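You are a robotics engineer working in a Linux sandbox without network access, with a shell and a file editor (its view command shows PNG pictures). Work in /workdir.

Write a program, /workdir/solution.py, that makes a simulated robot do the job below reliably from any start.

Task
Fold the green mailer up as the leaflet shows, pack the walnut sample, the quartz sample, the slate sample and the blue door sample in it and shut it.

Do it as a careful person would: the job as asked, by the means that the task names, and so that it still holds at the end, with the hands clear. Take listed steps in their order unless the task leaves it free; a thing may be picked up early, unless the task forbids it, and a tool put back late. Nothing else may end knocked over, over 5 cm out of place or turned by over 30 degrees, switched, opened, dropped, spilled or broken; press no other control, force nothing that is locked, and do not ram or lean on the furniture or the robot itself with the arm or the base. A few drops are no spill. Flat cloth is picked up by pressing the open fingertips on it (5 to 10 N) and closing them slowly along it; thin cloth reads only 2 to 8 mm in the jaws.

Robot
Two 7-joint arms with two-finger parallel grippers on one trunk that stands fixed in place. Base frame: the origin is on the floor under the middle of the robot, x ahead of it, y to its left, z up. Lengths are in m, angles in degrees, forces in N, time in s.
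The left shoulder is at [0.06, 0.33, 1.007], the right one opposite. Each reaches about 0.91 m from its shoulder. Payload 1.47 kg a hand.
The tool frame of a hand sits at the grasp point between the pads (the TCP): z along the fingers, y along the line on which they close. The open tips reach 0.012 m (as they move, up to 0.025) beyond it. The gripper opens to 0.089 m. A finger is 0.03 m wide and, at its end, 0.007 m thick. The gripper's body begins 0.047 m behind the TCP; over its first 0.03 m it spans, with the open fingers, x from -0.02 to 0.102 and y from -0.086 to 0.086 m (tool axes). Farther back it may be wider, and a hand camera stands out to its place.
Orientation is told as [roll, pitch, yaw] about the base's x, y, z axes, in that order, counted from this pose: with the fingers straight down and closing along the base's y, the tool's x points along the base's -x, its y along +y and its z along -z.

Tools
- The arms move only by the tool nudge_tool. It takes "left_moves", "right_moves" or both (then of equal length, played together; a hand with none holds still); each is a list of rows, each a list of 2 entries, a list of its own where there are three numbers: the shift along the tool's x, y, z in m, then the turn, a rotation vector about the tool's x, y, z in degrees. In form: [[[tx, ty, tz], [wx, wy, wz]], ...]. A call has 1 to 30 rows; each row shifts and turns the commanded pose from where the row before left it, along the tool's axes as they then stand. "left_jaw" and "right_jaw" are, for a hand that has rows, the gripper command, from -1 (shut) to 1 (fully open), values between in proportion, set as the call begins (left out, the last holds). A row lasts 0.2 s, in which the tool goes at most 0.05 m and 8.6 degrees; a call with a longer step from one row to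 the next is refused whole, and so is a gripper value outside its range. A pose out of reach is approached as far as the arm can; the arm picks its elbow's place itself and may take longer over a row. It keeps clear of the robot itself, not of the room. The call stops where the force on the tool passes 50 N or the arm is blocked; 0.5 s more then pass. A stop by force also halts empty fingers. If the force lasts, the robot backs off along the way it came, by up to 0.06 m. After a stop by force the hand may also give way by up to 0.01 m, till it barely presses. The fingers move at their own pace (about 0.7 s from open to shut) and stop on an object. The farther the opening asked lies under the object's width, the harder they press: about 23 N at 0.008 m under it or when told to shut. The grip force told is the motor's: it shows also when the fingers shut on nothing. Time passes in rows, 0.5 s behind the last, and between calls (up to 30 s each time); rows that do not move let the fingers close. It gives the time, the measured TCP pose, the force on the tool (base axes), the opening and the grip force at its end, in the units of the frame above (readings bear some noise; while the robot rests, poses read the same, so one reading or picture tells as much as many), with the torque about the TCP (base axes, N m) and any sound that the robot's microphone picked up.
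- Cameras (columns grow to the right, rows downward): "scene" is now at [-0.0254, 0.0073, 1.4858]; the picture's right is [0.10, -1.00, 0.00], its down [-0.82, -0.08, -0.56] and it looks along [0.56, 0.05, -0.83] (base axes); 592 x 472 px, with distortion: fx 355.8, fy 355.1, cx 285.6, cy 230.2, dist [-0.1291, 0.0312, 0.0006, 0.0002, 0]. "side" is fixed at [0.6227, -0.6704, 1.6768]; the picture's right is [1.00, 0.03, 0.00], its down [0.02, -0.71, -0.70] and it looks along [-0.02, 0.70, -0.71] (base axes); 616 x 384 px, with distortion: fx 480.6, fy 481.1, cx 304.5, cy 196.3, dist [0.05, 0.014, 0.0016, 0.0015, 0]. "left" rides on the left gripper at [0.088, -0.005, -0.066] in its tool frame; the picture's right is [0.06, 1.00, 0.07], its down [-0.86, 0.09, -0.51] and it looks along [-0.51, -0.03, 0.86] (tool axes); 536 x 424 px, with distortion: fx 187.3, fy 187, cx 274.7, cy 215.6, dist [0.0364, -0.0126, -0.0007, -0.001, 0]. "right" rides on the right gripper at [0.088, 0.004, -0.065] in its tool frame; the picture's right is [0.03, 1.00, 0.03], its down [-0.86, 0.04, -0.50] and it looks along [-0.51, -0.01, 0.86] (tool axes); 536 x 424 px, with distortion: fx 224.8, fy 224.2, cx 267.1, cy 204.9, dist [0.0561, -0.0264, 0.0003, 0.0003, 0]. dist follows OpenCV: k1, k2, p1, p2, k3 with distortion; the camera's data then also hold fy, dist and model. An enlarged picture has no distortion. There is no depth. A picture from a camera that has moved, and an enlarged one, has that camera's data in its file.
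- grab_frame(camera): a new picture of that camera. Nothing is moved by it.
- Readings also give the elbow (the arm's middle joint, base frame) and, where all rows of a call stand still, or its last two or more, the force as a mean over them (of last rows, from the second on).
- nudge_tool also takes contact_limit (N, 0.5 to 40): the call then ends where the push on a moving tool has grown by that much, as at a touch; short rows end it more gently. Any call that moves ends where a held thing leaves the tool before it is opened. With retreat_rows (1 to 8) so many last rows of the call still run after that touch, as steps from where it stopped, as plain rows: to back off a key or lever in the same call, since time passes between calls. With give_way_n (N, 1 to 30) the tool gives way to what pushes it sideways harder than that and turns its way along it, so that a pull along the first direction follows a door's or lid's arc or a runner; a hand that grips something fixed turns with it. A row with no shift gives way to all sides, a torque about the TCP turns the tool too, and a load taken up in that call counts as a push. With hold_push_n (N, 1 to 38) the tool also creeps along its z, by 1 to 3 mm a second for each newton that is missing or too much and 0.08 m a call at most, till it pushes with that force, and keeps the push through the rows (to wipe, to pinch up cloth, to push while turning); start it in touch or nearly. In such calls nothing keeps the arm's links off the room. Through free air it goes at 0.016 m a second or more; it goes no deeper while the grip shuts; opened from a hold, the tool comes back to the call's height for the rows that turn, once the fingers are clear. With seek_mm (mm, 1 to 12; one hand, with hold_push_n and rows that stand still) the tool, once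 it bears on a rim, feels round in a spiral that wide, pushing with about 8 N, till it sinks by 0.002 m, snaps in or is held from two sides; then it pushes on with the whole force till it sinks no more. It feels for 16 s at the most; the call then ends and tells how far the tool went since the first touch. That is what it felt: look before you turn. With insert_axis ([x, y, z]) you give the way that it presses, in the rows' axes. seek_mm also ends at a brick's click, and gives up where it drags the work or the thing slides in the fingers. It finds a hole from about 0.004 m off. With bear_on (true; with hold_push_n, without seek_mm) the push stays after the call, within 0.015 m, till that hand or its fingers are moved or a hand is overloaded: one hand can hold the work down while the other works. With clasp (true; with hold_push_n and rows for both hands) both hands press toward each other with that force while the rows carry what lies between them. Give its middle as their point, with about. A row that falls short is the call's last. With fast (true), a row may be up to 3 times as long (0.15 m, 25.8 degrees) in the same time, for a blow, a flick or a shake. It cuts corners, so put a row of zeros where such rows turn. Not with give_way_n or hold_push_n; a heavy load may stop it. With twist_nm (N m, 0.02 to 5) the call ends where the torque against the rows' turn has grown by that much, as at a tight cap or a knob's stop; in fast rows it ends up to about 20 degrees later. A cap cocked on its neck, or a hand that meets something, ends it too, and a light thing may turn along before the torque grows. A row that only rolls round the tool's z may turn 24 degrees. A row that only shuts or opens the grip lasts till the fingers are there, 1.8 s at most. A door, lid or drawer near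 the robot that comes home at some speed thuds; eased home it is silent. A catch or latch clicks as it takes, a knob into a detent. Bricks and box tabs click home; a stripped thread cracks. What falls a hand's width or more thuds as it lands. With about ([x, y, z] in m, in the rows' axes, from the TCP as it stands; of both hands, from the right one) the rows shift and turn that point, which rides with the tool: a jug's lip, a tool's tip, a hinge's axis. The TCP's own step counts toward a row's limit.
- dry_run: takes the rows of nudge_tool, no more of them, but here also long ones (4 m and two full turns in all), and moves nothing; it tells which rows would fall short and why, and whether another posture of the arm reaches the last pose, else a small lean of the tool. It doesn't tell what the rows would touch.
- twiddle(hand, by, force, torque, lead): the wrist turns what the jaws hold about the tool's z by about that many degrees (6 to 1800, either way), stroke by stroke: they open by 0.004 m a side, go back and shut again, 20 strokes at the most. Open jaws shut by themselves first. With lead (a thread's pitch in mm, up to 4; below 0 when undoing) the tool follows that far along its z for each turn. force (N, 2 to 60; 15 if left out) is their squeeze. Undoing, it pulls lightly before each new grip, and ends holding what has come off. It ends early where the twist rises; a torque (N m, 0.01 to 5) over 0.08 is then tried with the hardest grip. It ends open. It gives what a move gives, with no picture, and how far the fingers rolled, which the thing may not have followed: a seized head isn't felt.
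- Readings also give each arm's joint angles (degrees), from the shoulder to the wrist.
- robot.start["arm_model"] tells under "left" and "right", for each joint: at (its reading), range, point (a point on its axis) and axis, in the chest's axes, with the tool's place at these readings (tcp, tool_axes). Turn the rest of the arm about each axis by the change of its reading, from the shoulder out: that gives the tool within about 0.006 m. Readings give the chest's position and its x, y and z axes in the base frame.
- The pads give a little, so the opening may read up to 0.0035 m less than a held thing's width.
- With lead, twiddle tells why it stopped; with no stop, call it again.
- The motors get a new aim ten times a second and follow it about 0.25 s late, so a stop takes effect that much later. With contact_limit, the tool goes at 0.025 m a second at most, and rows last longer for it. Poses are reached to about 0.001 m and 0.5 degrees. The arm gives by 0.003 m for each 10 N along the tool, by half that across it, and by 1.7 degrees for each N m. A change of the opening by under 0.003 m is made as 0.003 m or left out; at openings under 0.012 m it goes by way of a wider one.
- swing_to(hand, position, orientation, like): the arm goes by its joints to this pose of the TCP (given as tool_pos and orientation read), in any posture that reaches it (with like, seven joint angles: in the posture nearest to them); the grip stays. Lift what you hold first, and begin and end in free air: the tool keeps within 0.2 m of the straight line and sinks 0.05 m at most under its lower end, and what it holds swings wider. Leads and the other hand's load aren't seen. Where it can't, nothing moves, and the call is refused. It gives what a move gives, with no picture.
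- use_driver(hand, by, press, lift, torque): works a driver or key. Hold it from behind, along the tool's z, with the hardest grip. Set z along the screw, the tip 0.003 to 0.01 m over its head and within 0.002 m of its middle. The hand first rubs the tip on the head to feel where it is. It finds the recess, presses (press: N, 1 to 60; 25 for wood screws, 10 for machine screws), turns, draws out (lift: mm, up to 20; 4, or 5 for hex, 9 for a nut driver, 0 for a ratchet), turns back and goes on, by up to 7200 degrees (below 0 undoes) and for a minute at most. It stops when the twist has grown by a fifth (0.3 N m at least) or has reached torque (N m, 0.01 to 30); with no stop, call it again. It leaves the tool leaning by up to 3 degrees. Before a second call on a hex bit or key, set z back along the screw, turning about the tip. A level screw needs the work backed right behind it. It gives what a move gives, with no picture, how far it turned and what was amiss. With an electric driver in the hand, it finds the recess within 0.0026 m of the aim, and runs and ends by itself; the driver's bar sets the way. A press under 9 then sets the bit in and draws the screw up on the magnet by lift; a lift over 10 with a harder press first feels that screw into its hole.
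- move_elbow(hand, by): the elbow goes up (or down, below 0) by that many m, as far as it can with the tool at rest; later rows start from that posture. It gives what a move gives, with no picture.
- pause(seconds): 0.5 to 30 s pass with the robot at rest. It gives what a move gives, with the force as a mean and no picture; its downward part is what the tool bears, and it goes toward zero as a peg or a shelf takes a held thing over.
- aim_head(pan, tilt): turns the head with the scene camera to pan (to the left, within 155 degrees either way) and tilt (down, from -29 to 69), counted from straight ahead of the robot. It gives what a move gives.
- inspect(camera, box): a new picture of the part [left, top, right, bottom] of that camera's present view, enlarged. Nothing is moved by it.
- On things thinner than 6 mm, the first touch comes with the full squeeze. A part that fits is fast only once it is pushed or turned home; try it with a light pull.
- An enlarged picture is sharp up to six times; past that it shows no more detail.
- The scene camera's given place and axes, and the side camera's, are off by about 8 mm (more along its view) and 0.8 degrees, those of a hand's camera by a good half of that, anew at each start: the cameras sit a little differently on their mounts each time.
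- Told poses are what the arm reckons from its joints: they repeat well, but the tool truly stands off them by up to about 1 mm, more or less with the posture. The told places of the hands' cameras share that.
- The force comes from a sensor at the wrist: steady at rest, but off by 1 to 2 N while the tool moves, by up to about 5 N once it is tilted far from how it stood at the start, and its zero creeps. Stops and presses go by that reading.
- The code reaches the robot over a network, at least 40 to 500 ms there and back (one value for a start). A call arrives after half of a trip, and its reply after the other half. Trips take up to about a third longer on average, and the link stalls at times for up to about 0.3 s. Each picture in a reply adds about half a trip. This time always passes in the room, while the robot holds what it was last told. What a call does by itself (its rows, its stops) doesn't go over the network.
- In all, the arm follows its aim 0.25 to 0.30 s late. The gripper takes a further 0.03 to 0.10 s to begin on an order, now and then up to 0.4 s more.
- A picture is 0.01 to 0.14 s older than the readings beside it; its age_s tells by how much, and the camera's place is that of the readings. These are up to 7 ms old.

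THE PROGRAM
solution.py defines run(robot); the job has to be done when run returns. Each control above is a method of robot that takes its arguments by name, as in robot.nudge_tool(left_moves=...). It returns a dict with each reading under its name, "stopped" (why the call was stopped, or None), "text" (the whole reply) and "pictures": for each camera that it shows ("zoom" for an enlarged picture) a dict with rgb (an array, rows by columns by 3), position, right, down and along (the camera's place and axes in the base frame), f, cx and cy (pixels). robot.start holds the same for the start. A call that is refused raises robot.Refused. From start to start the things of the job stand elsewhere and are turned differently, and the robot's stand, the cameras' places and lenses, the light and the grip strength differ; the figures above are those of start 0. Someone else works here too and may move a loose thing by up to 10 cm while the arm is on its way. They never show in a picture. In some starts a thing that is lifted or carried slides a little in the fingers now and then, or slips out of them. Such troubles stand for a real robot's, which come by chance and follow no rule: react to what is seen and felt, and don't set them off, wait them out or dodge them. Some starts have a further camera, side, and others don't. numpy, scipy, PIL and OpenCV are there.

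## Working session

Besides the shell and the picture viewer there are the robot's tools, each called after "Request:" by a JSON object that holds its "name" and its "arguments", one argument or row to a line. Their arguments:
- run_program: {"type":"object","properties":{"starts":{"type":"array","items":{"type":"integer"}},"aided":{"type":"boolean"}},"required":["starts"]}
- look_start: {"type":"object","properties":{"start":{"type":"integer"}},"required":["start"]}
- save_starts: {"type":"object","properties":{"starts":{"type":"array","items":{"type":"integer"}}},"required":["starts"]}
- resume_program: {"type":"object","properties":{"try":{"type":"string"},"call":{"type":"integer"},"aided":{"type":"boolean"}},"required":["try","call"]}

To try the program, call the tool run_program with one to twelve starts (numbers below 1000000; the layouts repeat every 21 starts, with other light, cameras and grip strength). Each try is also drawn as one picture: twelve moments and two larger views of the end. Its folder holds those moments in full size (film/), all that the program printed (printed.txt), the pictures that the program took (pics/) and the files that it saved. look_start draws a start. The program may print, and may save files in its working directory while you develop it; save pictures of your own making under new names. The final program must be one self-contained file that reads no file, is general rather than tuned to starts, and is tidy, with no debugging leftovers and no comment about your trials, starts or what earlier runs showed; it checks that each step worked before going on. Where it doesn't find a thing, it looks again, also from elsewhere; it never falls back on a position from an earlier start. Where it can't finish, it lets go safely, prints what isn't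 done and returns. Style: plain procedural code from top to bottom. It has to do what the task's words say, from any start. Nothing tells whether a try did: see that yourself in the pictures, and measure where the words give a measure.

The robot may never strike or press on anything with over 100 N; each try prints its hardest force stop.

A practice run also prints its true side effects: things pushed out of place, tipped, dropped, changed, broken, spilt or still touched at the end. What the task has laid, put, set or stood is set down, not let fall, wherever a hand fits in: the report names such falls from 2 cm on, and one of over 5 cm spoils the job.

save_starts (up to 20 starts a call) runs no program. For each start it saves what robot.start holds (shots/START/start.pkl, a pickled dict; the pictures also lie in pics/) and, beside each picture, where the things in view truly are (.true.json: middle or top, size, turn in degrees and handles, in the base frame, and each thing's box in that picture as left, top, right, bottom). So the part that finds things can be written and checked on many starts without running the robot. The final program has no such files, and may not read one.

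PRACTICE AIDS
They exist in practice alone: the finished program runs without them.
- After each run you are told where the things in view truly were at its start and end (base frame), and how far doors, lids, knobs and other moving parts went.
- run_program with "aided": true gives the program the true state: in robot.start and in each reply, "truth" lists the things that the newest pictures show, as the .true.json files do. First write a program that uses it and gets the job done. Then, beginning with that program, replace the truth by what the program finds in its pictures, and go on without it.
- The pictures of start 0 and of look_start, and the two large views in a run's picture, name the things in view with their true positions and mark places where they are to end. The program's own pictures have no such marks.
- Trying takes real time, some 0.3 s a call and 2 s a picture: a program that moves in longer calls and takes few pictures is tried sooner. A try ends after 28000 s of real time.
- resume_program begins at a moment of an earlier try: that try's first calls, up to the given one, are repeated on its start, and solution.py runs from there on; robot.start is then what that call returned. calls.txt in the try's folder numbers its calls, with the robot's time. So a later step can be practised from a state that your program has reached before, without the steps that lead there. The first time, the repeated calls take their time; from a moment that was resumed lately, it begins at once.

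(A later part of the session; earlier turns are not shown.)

```bash
cd /workdir && ls && wc -l dev/*.py
```

```text
__pycache__
dev
dev_046
last.sh
lg
mk.sh
mont.py
pics
rs
runs
shots
sm
solution.py
start0
sub.py
summ.py
    16 dev/cam.py
   133 dev/core.py
    76 dev/dbg.py
    33 dev/e1.py
    14 dev/e2.py
    32 dev/e3.py
    18 dev/e4.py
    23 dev/e5.py
   491 dev/fold.py
    25 dev/geo.py
   166 dev/job.py
   115 dev/lib0.py
    73 dev/main.py
    73 dev/model.py
    35 dev/off.py
   462 dev/prep.py
    15 dev/rect.py
   317 dev/see.py
    13 dev/survey.py
    17 dev/t1.py
    29 dev/t2.py
    22 dev/t3.py
    14 dev/t4.py
    43 dev/x1.py
    17 dev/x10.py
    18 dev/x10e.py
    17 dev/x11.py
     5 dev/x12.py
     9 dev/x13.py
    10 dev/x14.py
     8 dev/x15.py
    37 dev/x16.py
    31 dev/x17.py
    27 dev/x2.py
    33 dev/x3.py
    22 dev/x4.py
    31 dev/x5.py
    55 dev/x6.py
    24 dev/x7.py
    27 dev/x8.py
    25 dev/x9.py
     5 dev/y1.py
  2656 total
```

```bash
cd /workdir && cat dev/fold.py
```

```text
# ---------------------------------------------------------------- holding the mailer

def sided(hand, pitch, forward=0.0):
    """Camera toward the hand's own side; the body leans that way by pitch and toward the front by forward."""
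    return tool(90 - 90 * SIDE[hand], pitch, -SIDE[hand] * forward)


def aside(hand):
    return at(SIDE[hand] * 290, -30, 150, sided(hand, 15))


def hold(hand, u, v, axes, push=22.0):
    """Presses the blank onto the table without pushing it sideways, and keeps pressing."""
    z = CARD + lowest(axes)
    go({hand: at(u, v, z + 7, axes)}, step=15, wait=2)
    zero = force(hand)
    if not move({hand: at(u, v, z - 6, axes)}, step=3, contact_limit=3):
        raise Hindered("the blank wasn't felt")
    go({hand: shifted(hand, [0, 0, -push / 3])}, wait=1)
    for _ in range(2):
        felt = force(hand) - zero
        go({hand: shifted(hand, np.clip([felt[0] / 1.6, felt[1] / 1.6, (felt[2] - push) / 1.7], -8, 8))}, wait=1)
    go({hand: G["aim"][hand]}, hold_push_n=push, bear_on=True, insert_axis=(-G["aim"][hand][1][2]).tolist())
    note("hold", hand); J(hand)


def let_go(hand):
    go({hand: shifted(hand, [0, 0, 35])}, step=12, wait=2)
    G["aim"][hand] = measured(hand)


def pinch_front(hand, u, pitch):
    """Comes in low from the front and takes the standing front wall between the pads."""
    s, axes = SIDE[hand], sided(hand, pitch)
    v = -51.4 - 48 * cos(G["folds"]["front"])
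    go({hand: [at(s * 170, -85, 110, axes), at(s * (u + 10), -85, 78, axes), at(s * u, v, 70, axes)]}, jaws={hand: 22}, wait=1)
    go({hand: at(s * u, v, 35, axes)}, step=5, contact_limit=8)
    go({hand: at(s * u, -51.4, 35, axes)}, jaws={hand: 0}, wait=3)
    note("pinch", hand)
    if not 1.5 < opening(hand) < 4.5:
        raise Hindered("the front wall isn't between the pads")


def leave_front(hand, u, pitch):
    s, axes = SIDE[hand], sided(hand, pitch)
    go({hand: at(s * u, -51.4, 35, axes)}, wait=1)
    go({hand: at(s * u, -51.4, 35, axes)}, jaws={hand: 22}, wait=2)
    move({hand: [at(s * u, -53, 70, axes), at(s * (u + 10), -85, 78, axes), at(s * 170, -85, 110, axes)]})
    go({h: aside(h) for h in HANDS})


def steady(hand, u, pitch, tilt=0.0, press=0.0):
    """The pose of a hand on the front wall that presses the box down, or tips it over its own side."""
    s = SIDE[hand]
    turn, pivot = rot([0, s, 0], tilt), np.array([s * 98.0, 0, 0])
    return at(*(turn @ (np.array([s * u, -51.4, 35 - press]) - pivot) + pivot), turn @ sided(hand, pitch))


# ---------------------------------------------------------------- folding the tray

def sideways(hand, lean):
    """Camera up; the body leans far toward the hand's own side."""
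    return tool(90 + 90 * SIDE[hand], -lean)


def behind_tuck(hand, angle, lean):
    return against("tuck", {"back": angle - 8, "lid": 9, "tuck": 3}, SIDE[hand] * 60, 232, sideways(hand, lean))


def near_hand():
    """The hand on the side where a blank that lies square to the table is easier to reach."""
    return "left" if G["square"] > 0 else "right"


def start_back():
    """Rocks the blank over the table's edge, so that a finger gets under its far end, and bends the back wall up."""
    if G["folds"].get("back", 0) < 20:
        bring_to_edge()
    hand = near_hand()
    s, holder = SIDE[hand], OTHER[hand]
    rocker, presser, lifter = tool(270), tool(270, 27), sideways(hand, 62)
    low, depth = lowest(lifter) + 4, 1 - 0.31 * table_place(at(-s * 30, -94, 0, DOWN)[0])[0]
    reach(holder, at(-s * 30, -109, 80, rocker))
    go({holder: at(-s * 30, -109, 10, rocker),
        hand: [at(s * 200, 150, 130, tool(90 + s * 30, -20)), at(s * 130, 210, 90, lifter), at(s * 120, 230, low + 15, lifter)]}, jaws=SHUT)
    go({holder: at(-s * 30, -108, CARD - depth, rocker), hand: at(s * 120, 230, low, lifter)}, step=4, wait=1)
    note("seesaw", *HANDS); J("left"); J("right")
    go({hand: at(s * 62, 231, low, lifter)}, step=20)
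    go({holder: [at(-s * 30, -109, z, rocker) for z in (-4, 0, 4, 10, 45)] + [at(s * 15, -15, z, presser) for z in (45, 35, 25, 19)]})
    # Rocking makes the blank slide a little toward the edge.
    G["origin"] = at(-s * 2, -10, 0, DOWN)[0]
    note("over", *HANDS)
    hold(holder, s * 17, -5, presser)
    go({hand: [behind_tuck(hand, a, 62) for a in range(16, 117, 10)]}, step=20, wait=12)
    note("B", *HANDS); J(hand)
    go({hand: [behind_tuck(hand, a, 62) for a in (95, 80, 65, 50)] + [at(s * 170, 175, 135, sideways(hand, 55))]}, step=25)
    let_go(holder)
    go({hand: [at(s * 290, 120, 150, tool(90)), aside(hand)], holder: at(-s * 40, -40, 150, rocker)})
    reach(holder, aside(holder))
    G["folds"]["back"] = 55
    locate("back", "lid")
    return G["folds"]["back"] > 45


def fold_front():
    """Lifts the overhanging front wall from below and folds it far over, so that it springs back to upright."""
    holder = near_hand()
    hand, s = OTHER[holder], -SIDE[holder]
    skew = rot(UP, -25 * s)
    presser, lifter = sided(holder, 25), sided(hand, 0, 20) @ skew

    def below(angle, depth, gap):
        edge = np.array([s * 30, -51.4 - 57 * cos(angle), 57 * sin(angle)])
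        return at(*(edge + lifter @ skew.T @ [0, s * (18 + gap), depth]), lifter)

    def outside(angle):
        axes = sided(hand, np.interp(angle, [90, 120], [0, 14]), np.interp(angle, [90, 130], [20, 10]))
        return against("front", {"front": angle}, s * 30, -95.4, axes @ rot(UP, np.interp(angle, [90, 130], [-25 * s, 0])))

    go({holder: [at(-s * 60, 0, 90, presser), at(s * 15, 16, 75, presser), at(s * 15, 16, 30, presser)],
        hand: [at(s * 170, -140, 90, lifter), at(s * 30, -140, 60, lifter), below(0, -15, 12)]}, jaws=SHUT)
    hold(holder, s * 15, 16, presser)
    go({hand: [below(0, 36, 12), below(0, 36, 2)]}, step=12)
    note("below", *HANDS); J(hand)
    go({hand: [below(*key, -2) for key in ((0, 36), (5, 30), (12, 25), (20, 21), (30, 18), (45, 15), (60, 14), (75, 14))]}, step=8)
    note("F75", *HANDS)
    go({hand: [outside(a) for a in (90, 105, 120, 135, 142, 150)]}, step=10)
    go({hand: shifted(hand, [0, 0, -4])}, step=3, wait=20)
    note("F150", *HANDS); J(hand)
    go({hand: [outside(a) for a in (135, 110, 90, 70)] + [at(s * 30, -95, 90, lifter)]}, step=15)
    let_go(holder)
    go({holder: [at(-s * 10, 0, 90, presser), aside(holder)], hand: [at(s * 120, -95, 110, lifter), aside(hand)]})
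    G["folds"]["front"] = 84
    locate("front", "back")
    return G["folds"]["front"] > 72


def work_spot():
    """Well onto the table, but while the lid still leans far back, near enough to reach behind it."""
    x, y, z = folding_spot()
    return np.array([x if G["folds"]["back"] > 70 else min(x, max(530, G["edge"] + 65)), y, z])


def at_spot():
    return np.linalg.norm(G["origin"] - work_spot()) < 25 and abs(wrap(G["yaw"] + 90)) < 8


def bring_to_spot():
    """Takes the mailer by its front wall and pushes it to where the work is done."""
    pinch_front("right", 30, 10)
    G["origin"], G["yaw"] = work_spot(), -90.0
    go({"right": steady("right", 30, 10)}, step=15)
    leave_front("right", 30, 10)
    locate()


def finish_back():
    """Folds the back wall far over, so that it springs back to upright."""
    presser, pusher = sided("right", 33), tool(0, -25, 8)
    first = min(G["folds"]["back"] - 10, 70)

    def upon(angle, u, v):
        return against("lid" if v > 125 else "back", {"back": angle}, u, v, pusher)

    entry = behind_tuck("left", first, 50)
    beside = entry[0] + rot(UP, G["yaw"]) @ [-90, 0, 0], entry[1]
    go({"left": [at(-290, 120, 150, tool(90)), beside], "right": [at(170, -10, 100, presser), at(125, -12, 50, presser)]}, jaws=SHUT)
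    hold("right", 125, -12, presser)
    go({"left": entry})
    go({"left": [behind_tuck("left", a, 50) for a in np.linspace(first, 146, 9)]}, step=20)
    note("B146", *HANDS); J("left")
    go({"left": [upon(140, -20, 170), upon(141, 20, 97), upon(150, 20, 97)]}, step=12)
    go({"left": shifted("left", [0, 0, -9])}, step=3, wait=26)
    note("B150", *HANDS); J("left")
    go({"left": [upon(140, 20, 97), upon(130, -20, 170)] + [behind_tuck("left", a, 50) for a in (125, 110, 95, 80, 70)]}, step=20)
    go({"left": shifted("left", rot(UP, G["yaw"]) @ [-130, 0, 0])})
    let_go("right")
    go({"left": [at(-290, 120, 150, tool(90)), aside("left")], "right": [at(170, -10, 100, presser), aside("right")]})
    G["folds"]["back"] = 85
    locate("front", "back", "lid")
    return G["folds"]["back"] > 77


def fold_ears(hand):
    """Sweeps the two ears of one side far in, low down, so that they spring back to square."""
    s, holder = SIDE[hand], OTHER[hand]
    ears = hand + " back ear", hand + " front ear"

    def back(angle, gap=0):
        axes = sided(hand, np.interp(angle, [100, 149], [35, 27]), np.interp(angle, [0, 60, 110], [-3, 15, 22]))
        return against(ears[0], {"back": 89, ears[0]: angle}, s * 125, 55.4 + lowest(axes), axes, gap)

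    def front(angle, gap=0):
        axes = sided(hand, 20, np.interp(angle, [30, 130], [12, -4]))
        return against(ears[1], {"front": 90, ears[1]: angle}, s * 125, -55.4 - lowest(axes), axes, gap)

    pinch_front(holder, 45, 25)
    go({holder: steady(holder, 45, 25, press=7), hand: at(s * 200, 0, 70, sided(hand, 25))}, jaws={hand: 0})
    for ear, touch, v in zip(ears, (back, front), (90, -90)):
        if not G["folds"].get(ear):
            entry = touch(-10, 10)
            go({hand: [(at(s * 180, v, 25, DOWN)[0], entry[1]), entry]}, step=25)
            go({hand: [touch(a) for a in (0, 15, 30, 45, 60, 75, 90, 105, 120, 135, 149)]}, step=10, wait=12)
            note(ear, *HANDS)
            go({hand: [touch(a) for a in (130, 110, 90, 70)] + [at(s * 180, v / 5, 25, sided(hand, 20))]}, step=18)
    go({hand: at(s * 200, 0, 95, sided(hand, 15))}, wait=1)
    pic = grab(hand)
    for ear, v in zip(ears, (85, -85)):
        unfolded = placed(ear, grid(np.array([s * 124, v, 0]), 0, (9, 9), 3).reshape(-1, 3), {"front": 90, "back": 82}, G["origin"], G["yaw"])
        G["folds"][ear] = 0 if shows_green(pic, unfolded) else 80
    go({hand: aside(hand)})
    leave_front(holder, 45, 25)
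    locate("front", "back", "lid")
    return all(G["folds"][ear] for ear in ears)


def behind_wing(hand, angle, gap=0.0, back=89.5):
    folds = {"back": back, "lid": np.interp(angle, [0, 20, 60, 90, 130], [0, 6, 4, 0, -9]), hand + " wing": angle}
    return against(hand + " wing", folds, SIDE[hand] * 123, 165, sided(hand, 70), gap)


def roll_side(hand):
    """Raises a side flap, presses its top flat, rolls its inner wall over the ears and presses its tab into the slot."""
    s, holder = SIDE[hand], OTHER[hand]
    creases = hand + " outer", hand + " top", hand + " inner"
    beside = grid(at(s * 110, 0, 0, DOWN)[0], G["yaw"], (4, 40), 4).reshape(-1, 3)

    def edge(side, u, z, pitch=0):
        """The pose that puts the fingertip's outer (1) or inner (-1) edge there."""
        axes = sided(hand, pitch)
        return at(*(np.array([s * u, -20, z]) - side * 15 * axes[:, 0]), axes)

    def under(outer, bend, pitch):
        turn, shift = panel_pose(creases[2], dict(zip(creases, (outer, bend, bend))))
        u, _, z = turn @ [s * 203, 0, 0] + shift
        return edge(-1, s * u, z, pitch)

    pinch_front(holder, 45, 25)
    pressing = steady(holder, 45, 25, press=9)
    if G["folds"].get(holder + " outer", 0) < 80:
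        # While the back wall leans out, its ear stands too high for the side wall to close over it.
        beyond = at(s * 200, 110, 125, sided(hand, 70))
        go({holder: pressing, hand: [aside(hand), beyond, behind_wing(hand, 0, 8, 72)]}, jaws={hand: 0})
        go({hand: behind_wing(hand, 0, 0, 97)}, step=12, wait=3)
        go({hand: [behind_wing(hand, 0, 0, back) for back in (92, 89, 87, 85, 83)] + [behind_wing(hand, 0, 8, 78), beyond, aside(hand)]})
        note("straight")
    if G["folds"].get(creases[0], 0) < 20:
        go({hand: [edge(1, 270, 60, 42), edge(1, 261, 4, 42)], holder: [steady(holder, 45, 25), steady(holder, 45, 25, tilt=9)]},
           step=20, turn=4, jaws={hand: 0}, wait=1)
        go({hand: edge(1, 218, 4, 42)}, step=15)
        go({holder: [steady(holder, 45, 25), pressing]}, turn=3, wait=1)
        lift = (10, 5, 42), (20, 7, 42), (35, 8, 40), (50, 8, 35), (65, 8, 25), (80, 8, 15), (90, 10, 10), (90, 20, 10)
        go({hand: [under(*key) for key in lift] + [edge(1, 96, 80, 10), edge(1, 95, 70, 3)]}, step=10)
    else:
        go({hand: [edge(1, 270, 60, 40), edge(1, 225, 4, 40)], holder: pressing}, step=20, jaws={hand: 0})
        lift = (170, 23), (135, 27), (112, 42), (102, 48), (102, 60), (98, 68), (85, 74), (80, 75)
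        go({hand: [edge(-1, *key, 40) for key in lift] + [edge(1, 99, 58, 20), edge(1, 96, 59, 3)]}, step=6, turn=4)
    note("lift", hand)
    go({hand: [edge(1, 95, 60, -11), edge(1, 95, 44, -11)]}, step=3, turn=3, wait=12)
    note("top", hand)
    go({hand: [edge(1, 90, 45, -6), edge(1, 84, 46)]}, step=1, wait=3)
    note("in", hand)
    go({hand: [edge(1, *key) for key in ((70, 38), (68, 21), (72, 10), (80, 15, -3))]}, step=8)
    braced = shifted(holder, rot(UP, G["yaw"]) @ [-s * 8, 0, 0])
    go({hand: [edge(1, 89, 19, -3), edge(1, 99, 18, -3)], holder: braced}, step=3, wait=2)
    note("push", hand)
    go({hand: edge(1, 102, 9, -3)}, step=2, wait=5)
    note("drag", hand)
    go({hand: edge(1, 86, 8, -3), holder: pressing}, step=2)
    lookout = edge(1, 68, 76)
    go({hand: [edge(1, 72, 18), lookout]}, wait=3)
    note("up", hand)
    seated = not shows_green(grab(hand), beside)
    if seated:
        go({hand: [edge(1, 112, z) for z in (72, 67, 63, 59, 55, 51, 47, 43)]}, wait=8)
        note("press", hand)
        height = local(measured(hand)[0])[2]
        go({hand: [edge(1, 112, z) for z in (50, 57, 64, 74)] + [lookout]}, wait=3)
        seated = height < 63 and not shows_green(grab(hand), beside)
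    go({hand: [at(s * 97, -18, 100, sided(hand, 0)), aside(hand)]})
    leave_front(holder, 45, 25)
    G["folds"].update(zip(creases, (89.5, 94, 85.4) if seated else (40, 50, 66)))
    if seated:
        G["folds"].update({hand + " front ear": 89.5, hand + " back ear": 89.5}, front=89, back=89)
    locate()
    return seated


# ---------------------------------------------------------------- packing

def look_inside(hand):
    """The samples seen in the tray, each as its place in the mailer's frame and points on its top."""
    reach(hand, at(-SIDE[hand] * 10, -25, 245, sided(hand, 0)))
    go({hand: G["aim"][hand]}, jaws={hand: 89}, wait=1)
    pic = zoom(hand, grid(G["origin"], G["yaw"], (100, 50), 50).reshape(-1, 3), 30)
    blocks, packed = [], []
    for size, z, trust in ((SAMPLE, CARD, 1), (SAMPLE, CARD + SAMPLE[2], 0.96), (ON_EDGE, CARD, 0.7)):
        blocks += [(trust * score, place, yaw, size) for score, place, yaw in find_blocks(pic, G["origin"] + z * UP, 85, 1, 4, size, in_tray)]
    for score, place, yaw, size in sorted(blocks, key=lambda block: -block[0]):
        if score > CLEAR and all(np.linalg.norm((local(place) - other)[:2]) > 30 for other, _ in packed):
            packed.append((local(place), grid(local(place) + size[2] * UP, yaw - G["yaw"], (size[0] / 2, size[1] / 2), 2).reshape(-1, 3)))
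    keep("inside", [pic]); log("inside", [(round(b[0], 2), fmt(local(b[1])), b[3][2]) for b in sorted(blocks, key=lambda b: -b[0])[:6]], len(packed))
    upper = [place for place, _ in packed if place[2] > 10]
    return packed + [(place, top) for place, top in G["packed"] if place[2] < 10 and any(np.linalg.norm((place - other)[:2]) <= 30 for other in upper)]


def in_tray(_, points):
    u, v, _ = ((points - G["origin"]) @ rot(UP, G["yaw"])).T
    return (abs(u) < 84) & (abs(v) < 44)


def free_slot(packed):
    """Where the next sample goes: on the floor if there is room for it and the fingers, else on another sample."""
    tops = np.vstack([top for _, top in packed] + [np.zeros((0, 3))])
    for v in (26, -20, -23):
        for u in (35, -35, 37, -37):
            along, across, _ = abs(tops - [u, v, 0]).T
            if not ((along < 37) & (across < 22)).any():
                return np.array([u, v, CARD])
    piles = [(tops[(abs(tops - place)[:, :2] < [30, 19]).all(1), 2].max(), np.hypot(*place[:2]), *place[:2]) for place, _ in packed]
    z, _, u, v = min(piles)
    return np.array([np.clip(u, -42, 42), np.clip(v, -20, 24), z])


def fetch(sample, others, slot, attempt):
    """Carries a sample low over the table to the tray's side and over its wall to a slot. Gives the hand, if it was taken."""
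    hand = "left" if sample[0][1] > folding_spot()[1] else "right"
    s, width, pitch = SIDE[hand], SAMPLE[0], 18 * (slot[1] > -15)
    choices = [grip for grip in grips(sample, [hand], [width], [pitch], obstacles(others)) if grip[0] < 150]
    if not choices or attempt % 3 == 2:
        put_aside(sample, others, attempt // 3)
        return None
    taken = pick(sample, hand, choices[0][2], pitch, width)
    if not taken:
        rest(hand)
        return None
    side = at(s * 325, 0, 0, DOWN)[0]
    way = route(hand, *taken, side, pitch, width, obstacles(others))
    (bearing, first), (_, last) = wrist_turn(hand, way[-1]), wrist_turn(hand, (side, tool(G["yaw"] + 270)))
    headings = -s * (bearing + np.linspace(first, max(wrap(last + 90) - 90, -160), 4))
    if move({hand: way + [grip_pose(side + CARRY * UP, tool(heading, pitch), width) for heading in headings]}):
        move({hand: shifted(hand, [0, 0, 100])})
        rest(hand)
        return None
    locate()
    keys = (s * 250, -10, CARRY), (s * 175, -18, 30), (s * 165, -18, 72), (slot[0], -18, 72), (slot[0], slot[1] - 2, 68), (*slot[:2], slot[2] + 40), slot
    way = [grip_pose(at(*key, DOWN)[0], tool(G["yaw"] + 270, pitch), width) for key in keys]
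    if not move({hand: way[:-1]}, wait=1):
        height = lower(hand, way[-1])
        note("down", hand)
        if height > 22 and opening(hand) > width - 5:
            lay_down(hand, headings[-1], side, pitch, width, way[-2::-1])
            return hand
        release(hand, width + 4)
    u, v, z = local(G["aim"][hand][0])
    clear = min(v, -22) if abs(u) < 260 else v
    go({hand: [(at(*key, DOWN)[0], G["aim"][hand][1]) for key in ((u, v, max(z + 10, 75)), (u, clear, 110), (u, clear - 20, 260))]})
    return hand


def pull_inward(hand, place, top):
    """Draws a sample that lies where the tuck or a wing has to go away from the wall. False if there was no need."""
    shift = np.array([max(0, -78 - top[:, 0].min()) - max(0, top[:, 0].max() - 78), max(0, -40 - top[:, 1].min()), 0])
    if abs(shift).max() < 5:
        return False
    axes = tool(270, 18 * (place[1] > -15))
    spot = np.array([np.clip(place[0], -65, 65), np.clip(place[1], -30, 28), top[0, 2] + lowest(axes)])
    reach(hand, at(0, -40, 260, axes))
    go({hand: [at(spot[0], -22, 110, axes), at(*spot[:2], 75, axes), at(*spot + 15 * UP, axes)]}, jaws={hand: 0}, wait=1)
    if move({hand: at(*spot - 8 * UP, axes)}, step=4, contact_limit=3):
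        go({hand: [shifted(hand, [0, 0, -3]), shifted(hand, rot(UP, G["yaw"]) @ (1.4 * shift) - 3 * UP)]}, step=5, wait=1)
    go({hand: [shifted(hand, [0, 0, 50]), at(spot[0], -22, 110, axes), at(0, -40, 260, axes)]})
    return True


def tidy_tray(hand):
    """Looks into the tray and draws the samples in it clear of the walls."""
    for _ in range(4):
        rest(hand)
        locate()
        G["packed"] = look_inside(hand)
        if not any(pull_inward(hand, *block) for block in G["packed"]):
            break
    rest(hand)


def pack():
    """Fetches samples until four are in the tray."""
    misses = 0
    rest(*HANDS)
    if G.setdefault("packed", []):
        tidy_tray("right")
    for _ in range(12):
        samples = find_samples(4 - len(G["packed"])) if len(G["packed"]) < 4 else find_samples(1, (0, 25, -25))
        if not samples or not at_spot():
            break
        first = np.argmin([np.linalg.norm(place - G["origin"]) for place, _ in samples])
        hand = fetch(samples.pop(first), samples, free_slot(G["packed"]), misses)
        misses = 0 if hand else misses + 1
        if hand:
            tidy_tray(hand)
    return len(G["packed"]) >= 4 and not samples


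# ---------------------------------------------------------------- shutting

def crease_tuck():
    """Takes the tuck by its side edge and turns it far over."""
    def pinch(angle, out=0.0):
        turn, shift = panel_pose("tuck", {**G["folds"], "tuck": angle})
        axes = rot([1, 0, 0], angle) @ sided("left", 70)
        return at(*(turn @ [-66, 236, CARD / 2] + shift - out * axes[:, 2]), axes)

    first = G["folds"].get("tuck", 0)
    pinch_front("right", 30, 10)
    go({"right": steady("right", 30, 10, press=7), "left": [at(-260, 0, 200, sided("left", 40)), pinch(first, 110), pinch(first)]}, jaws={"left": 44})
    go({"left": pinch(first)}, jaws={"left": 0})
    note("tuck", "left")
    if opening("left") < 1.5:
        raise Hindered("the tuck isn't between the pads")
    go({"left": [pinch(a) for a in np.linspace(first, 120, 21)]}, wait=12)
    note("T120", *HANDS); J("left")
    go({"left": [pinch(a) for a in range(114, 65, -8)]})
    go({"left": pinch(66)}, jaws={"left": 30})
    move({"left": pinch(66, 110)})
    go({"left": [pinch(66, 120), pinch(33, 120), pinch(0, 120)]})
    leave_front("right", 30, 10)
    G["folds"]["tuck"] = 66
    locate("lid", "tuck")
    return G["folds"]["tuck"] > 50


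def crease_wing(hand):
    """Sweeps a wing far in, so that it springs back to square."""
    s, holder, wing = SIDE[hand], OTHER[hand], hand + " wing"
    pinch_front(holder, 30, 10)
    go({holder: steady(holder, 30, 10, press=7),
        hand: [at(s * 230, 0, 150, sided(hand, 60)), at(s * 190, 90, 120, sided(hand, 70)), behind_wing(hand, 0, 25)]}, jaws={hand: 0})
    go({hand: [behind_wing(hand, a) for a in range(0, 151, 15)]}, step=10, wait=15)
    note(wing, *HANDS)
    go({hand: [behind_wing(hand, a) for a in (130, 110, 90, 70)] + [at(s * 190, 10, 120, sided(hand, 70)), aside(hand)]}, step=20)
    leave_front(holder, 30, 10)
    G["folds"][wing] = 86
    locate("lid", "tuck", wing)
    return G["folds"][wing] > 77


def shut_lid():
    """Sets the half-open hand astride the lid's corner, steers the tuck inside the front wall and presses the lid home."""
    hand, gap = "right" if G["origin"][1] < 0 else "left", 45

    def outside(name, v, lid, tuck):
        turn, shift = panel_pose(name, {"back": 90, "lid": lid, "tuck": tuck})
        return turn @ [0, v, 0] + shift

    def tips(point, side, lean):
        axes = sided(hand, 0, lean)
        return at(*(point + side * gap / 2 * np.array([0, cos(lean), sin(lean)]) + shortening(gap) * axes[:, 2]), axes)

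    def astride(lid, tuck, rise=0.0):
        near = outside("tuck", 241.2, lid, tuck)
        far = min((outside("lid", v, lid, tuck) for v in np.arange(130, 195, 0.25)), key=lambda p: abs(np.linalg.norm(p - near) - gap))
        return tips(near + rise * UP, 1, max(np.degrees(np.arctan2(far[2] - near[2], far[1] - near[1])), -10))

    folding = (0, 70), (3, 90), (10, 100), (18, 105), (26, 108), (33, 111), (40, 114), (47, 116), (54, 116), (59, 115), (64, 111)
    closing = (70, 14), (77, 9), (84, 3), (90, -2), (93, -2)
    go({hand: [at(SIDE[hand] * 200, 20, 230, sided(hand, 0)), astride(0, 55, 30), astride(0, 55)]}, jaws={hand: gap})
    for pose in [astride(*key) for key in folding] + [tips(outside("lid", 164, lid, 0), -1, lean) for lid, lean in closing]:
        if move({hand: pose}, step=8):
            go({hand: pose}, step=4)
        note("lid", hand)
        if np.linalg.norm(force(hand)) > 20:
            raise Hindered("the lid is caught")
    axes = sided(hand, 0)
    move({hand: shifted(hand, [0, 0, 30])}, step=8)
    go({hand: at(0, -38, 95, axes)}, jaws={hand: 0}, wait=3)
    move({hand: at(0, -38, 55, axes)}, step=4, contact_limit=8)
    note("home", hand)
    pause(3)
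    height = local(measured(hand)[0])[2]
    go({hand: at(0, -38, 80, axes)}, step=5)
    go({hand: [at(0, -38, 120, axes), at(SIDE[hand] * 210, 0, 100, sided(hand, 30))]}, jaws={hand: 89}, wait=10)
    note("check", hand)
    G["folds"].update(lid=89, tuck=90)
    locate()
    pic = zoom(hand, mailer_points(), 30)
    scan_crease(pic, "lid")
    note("locate", pic, 1.0, ["lid"]); pause(30); note("later", hand)
    return height < 61 and G["folds"]["lid"] > 82
```

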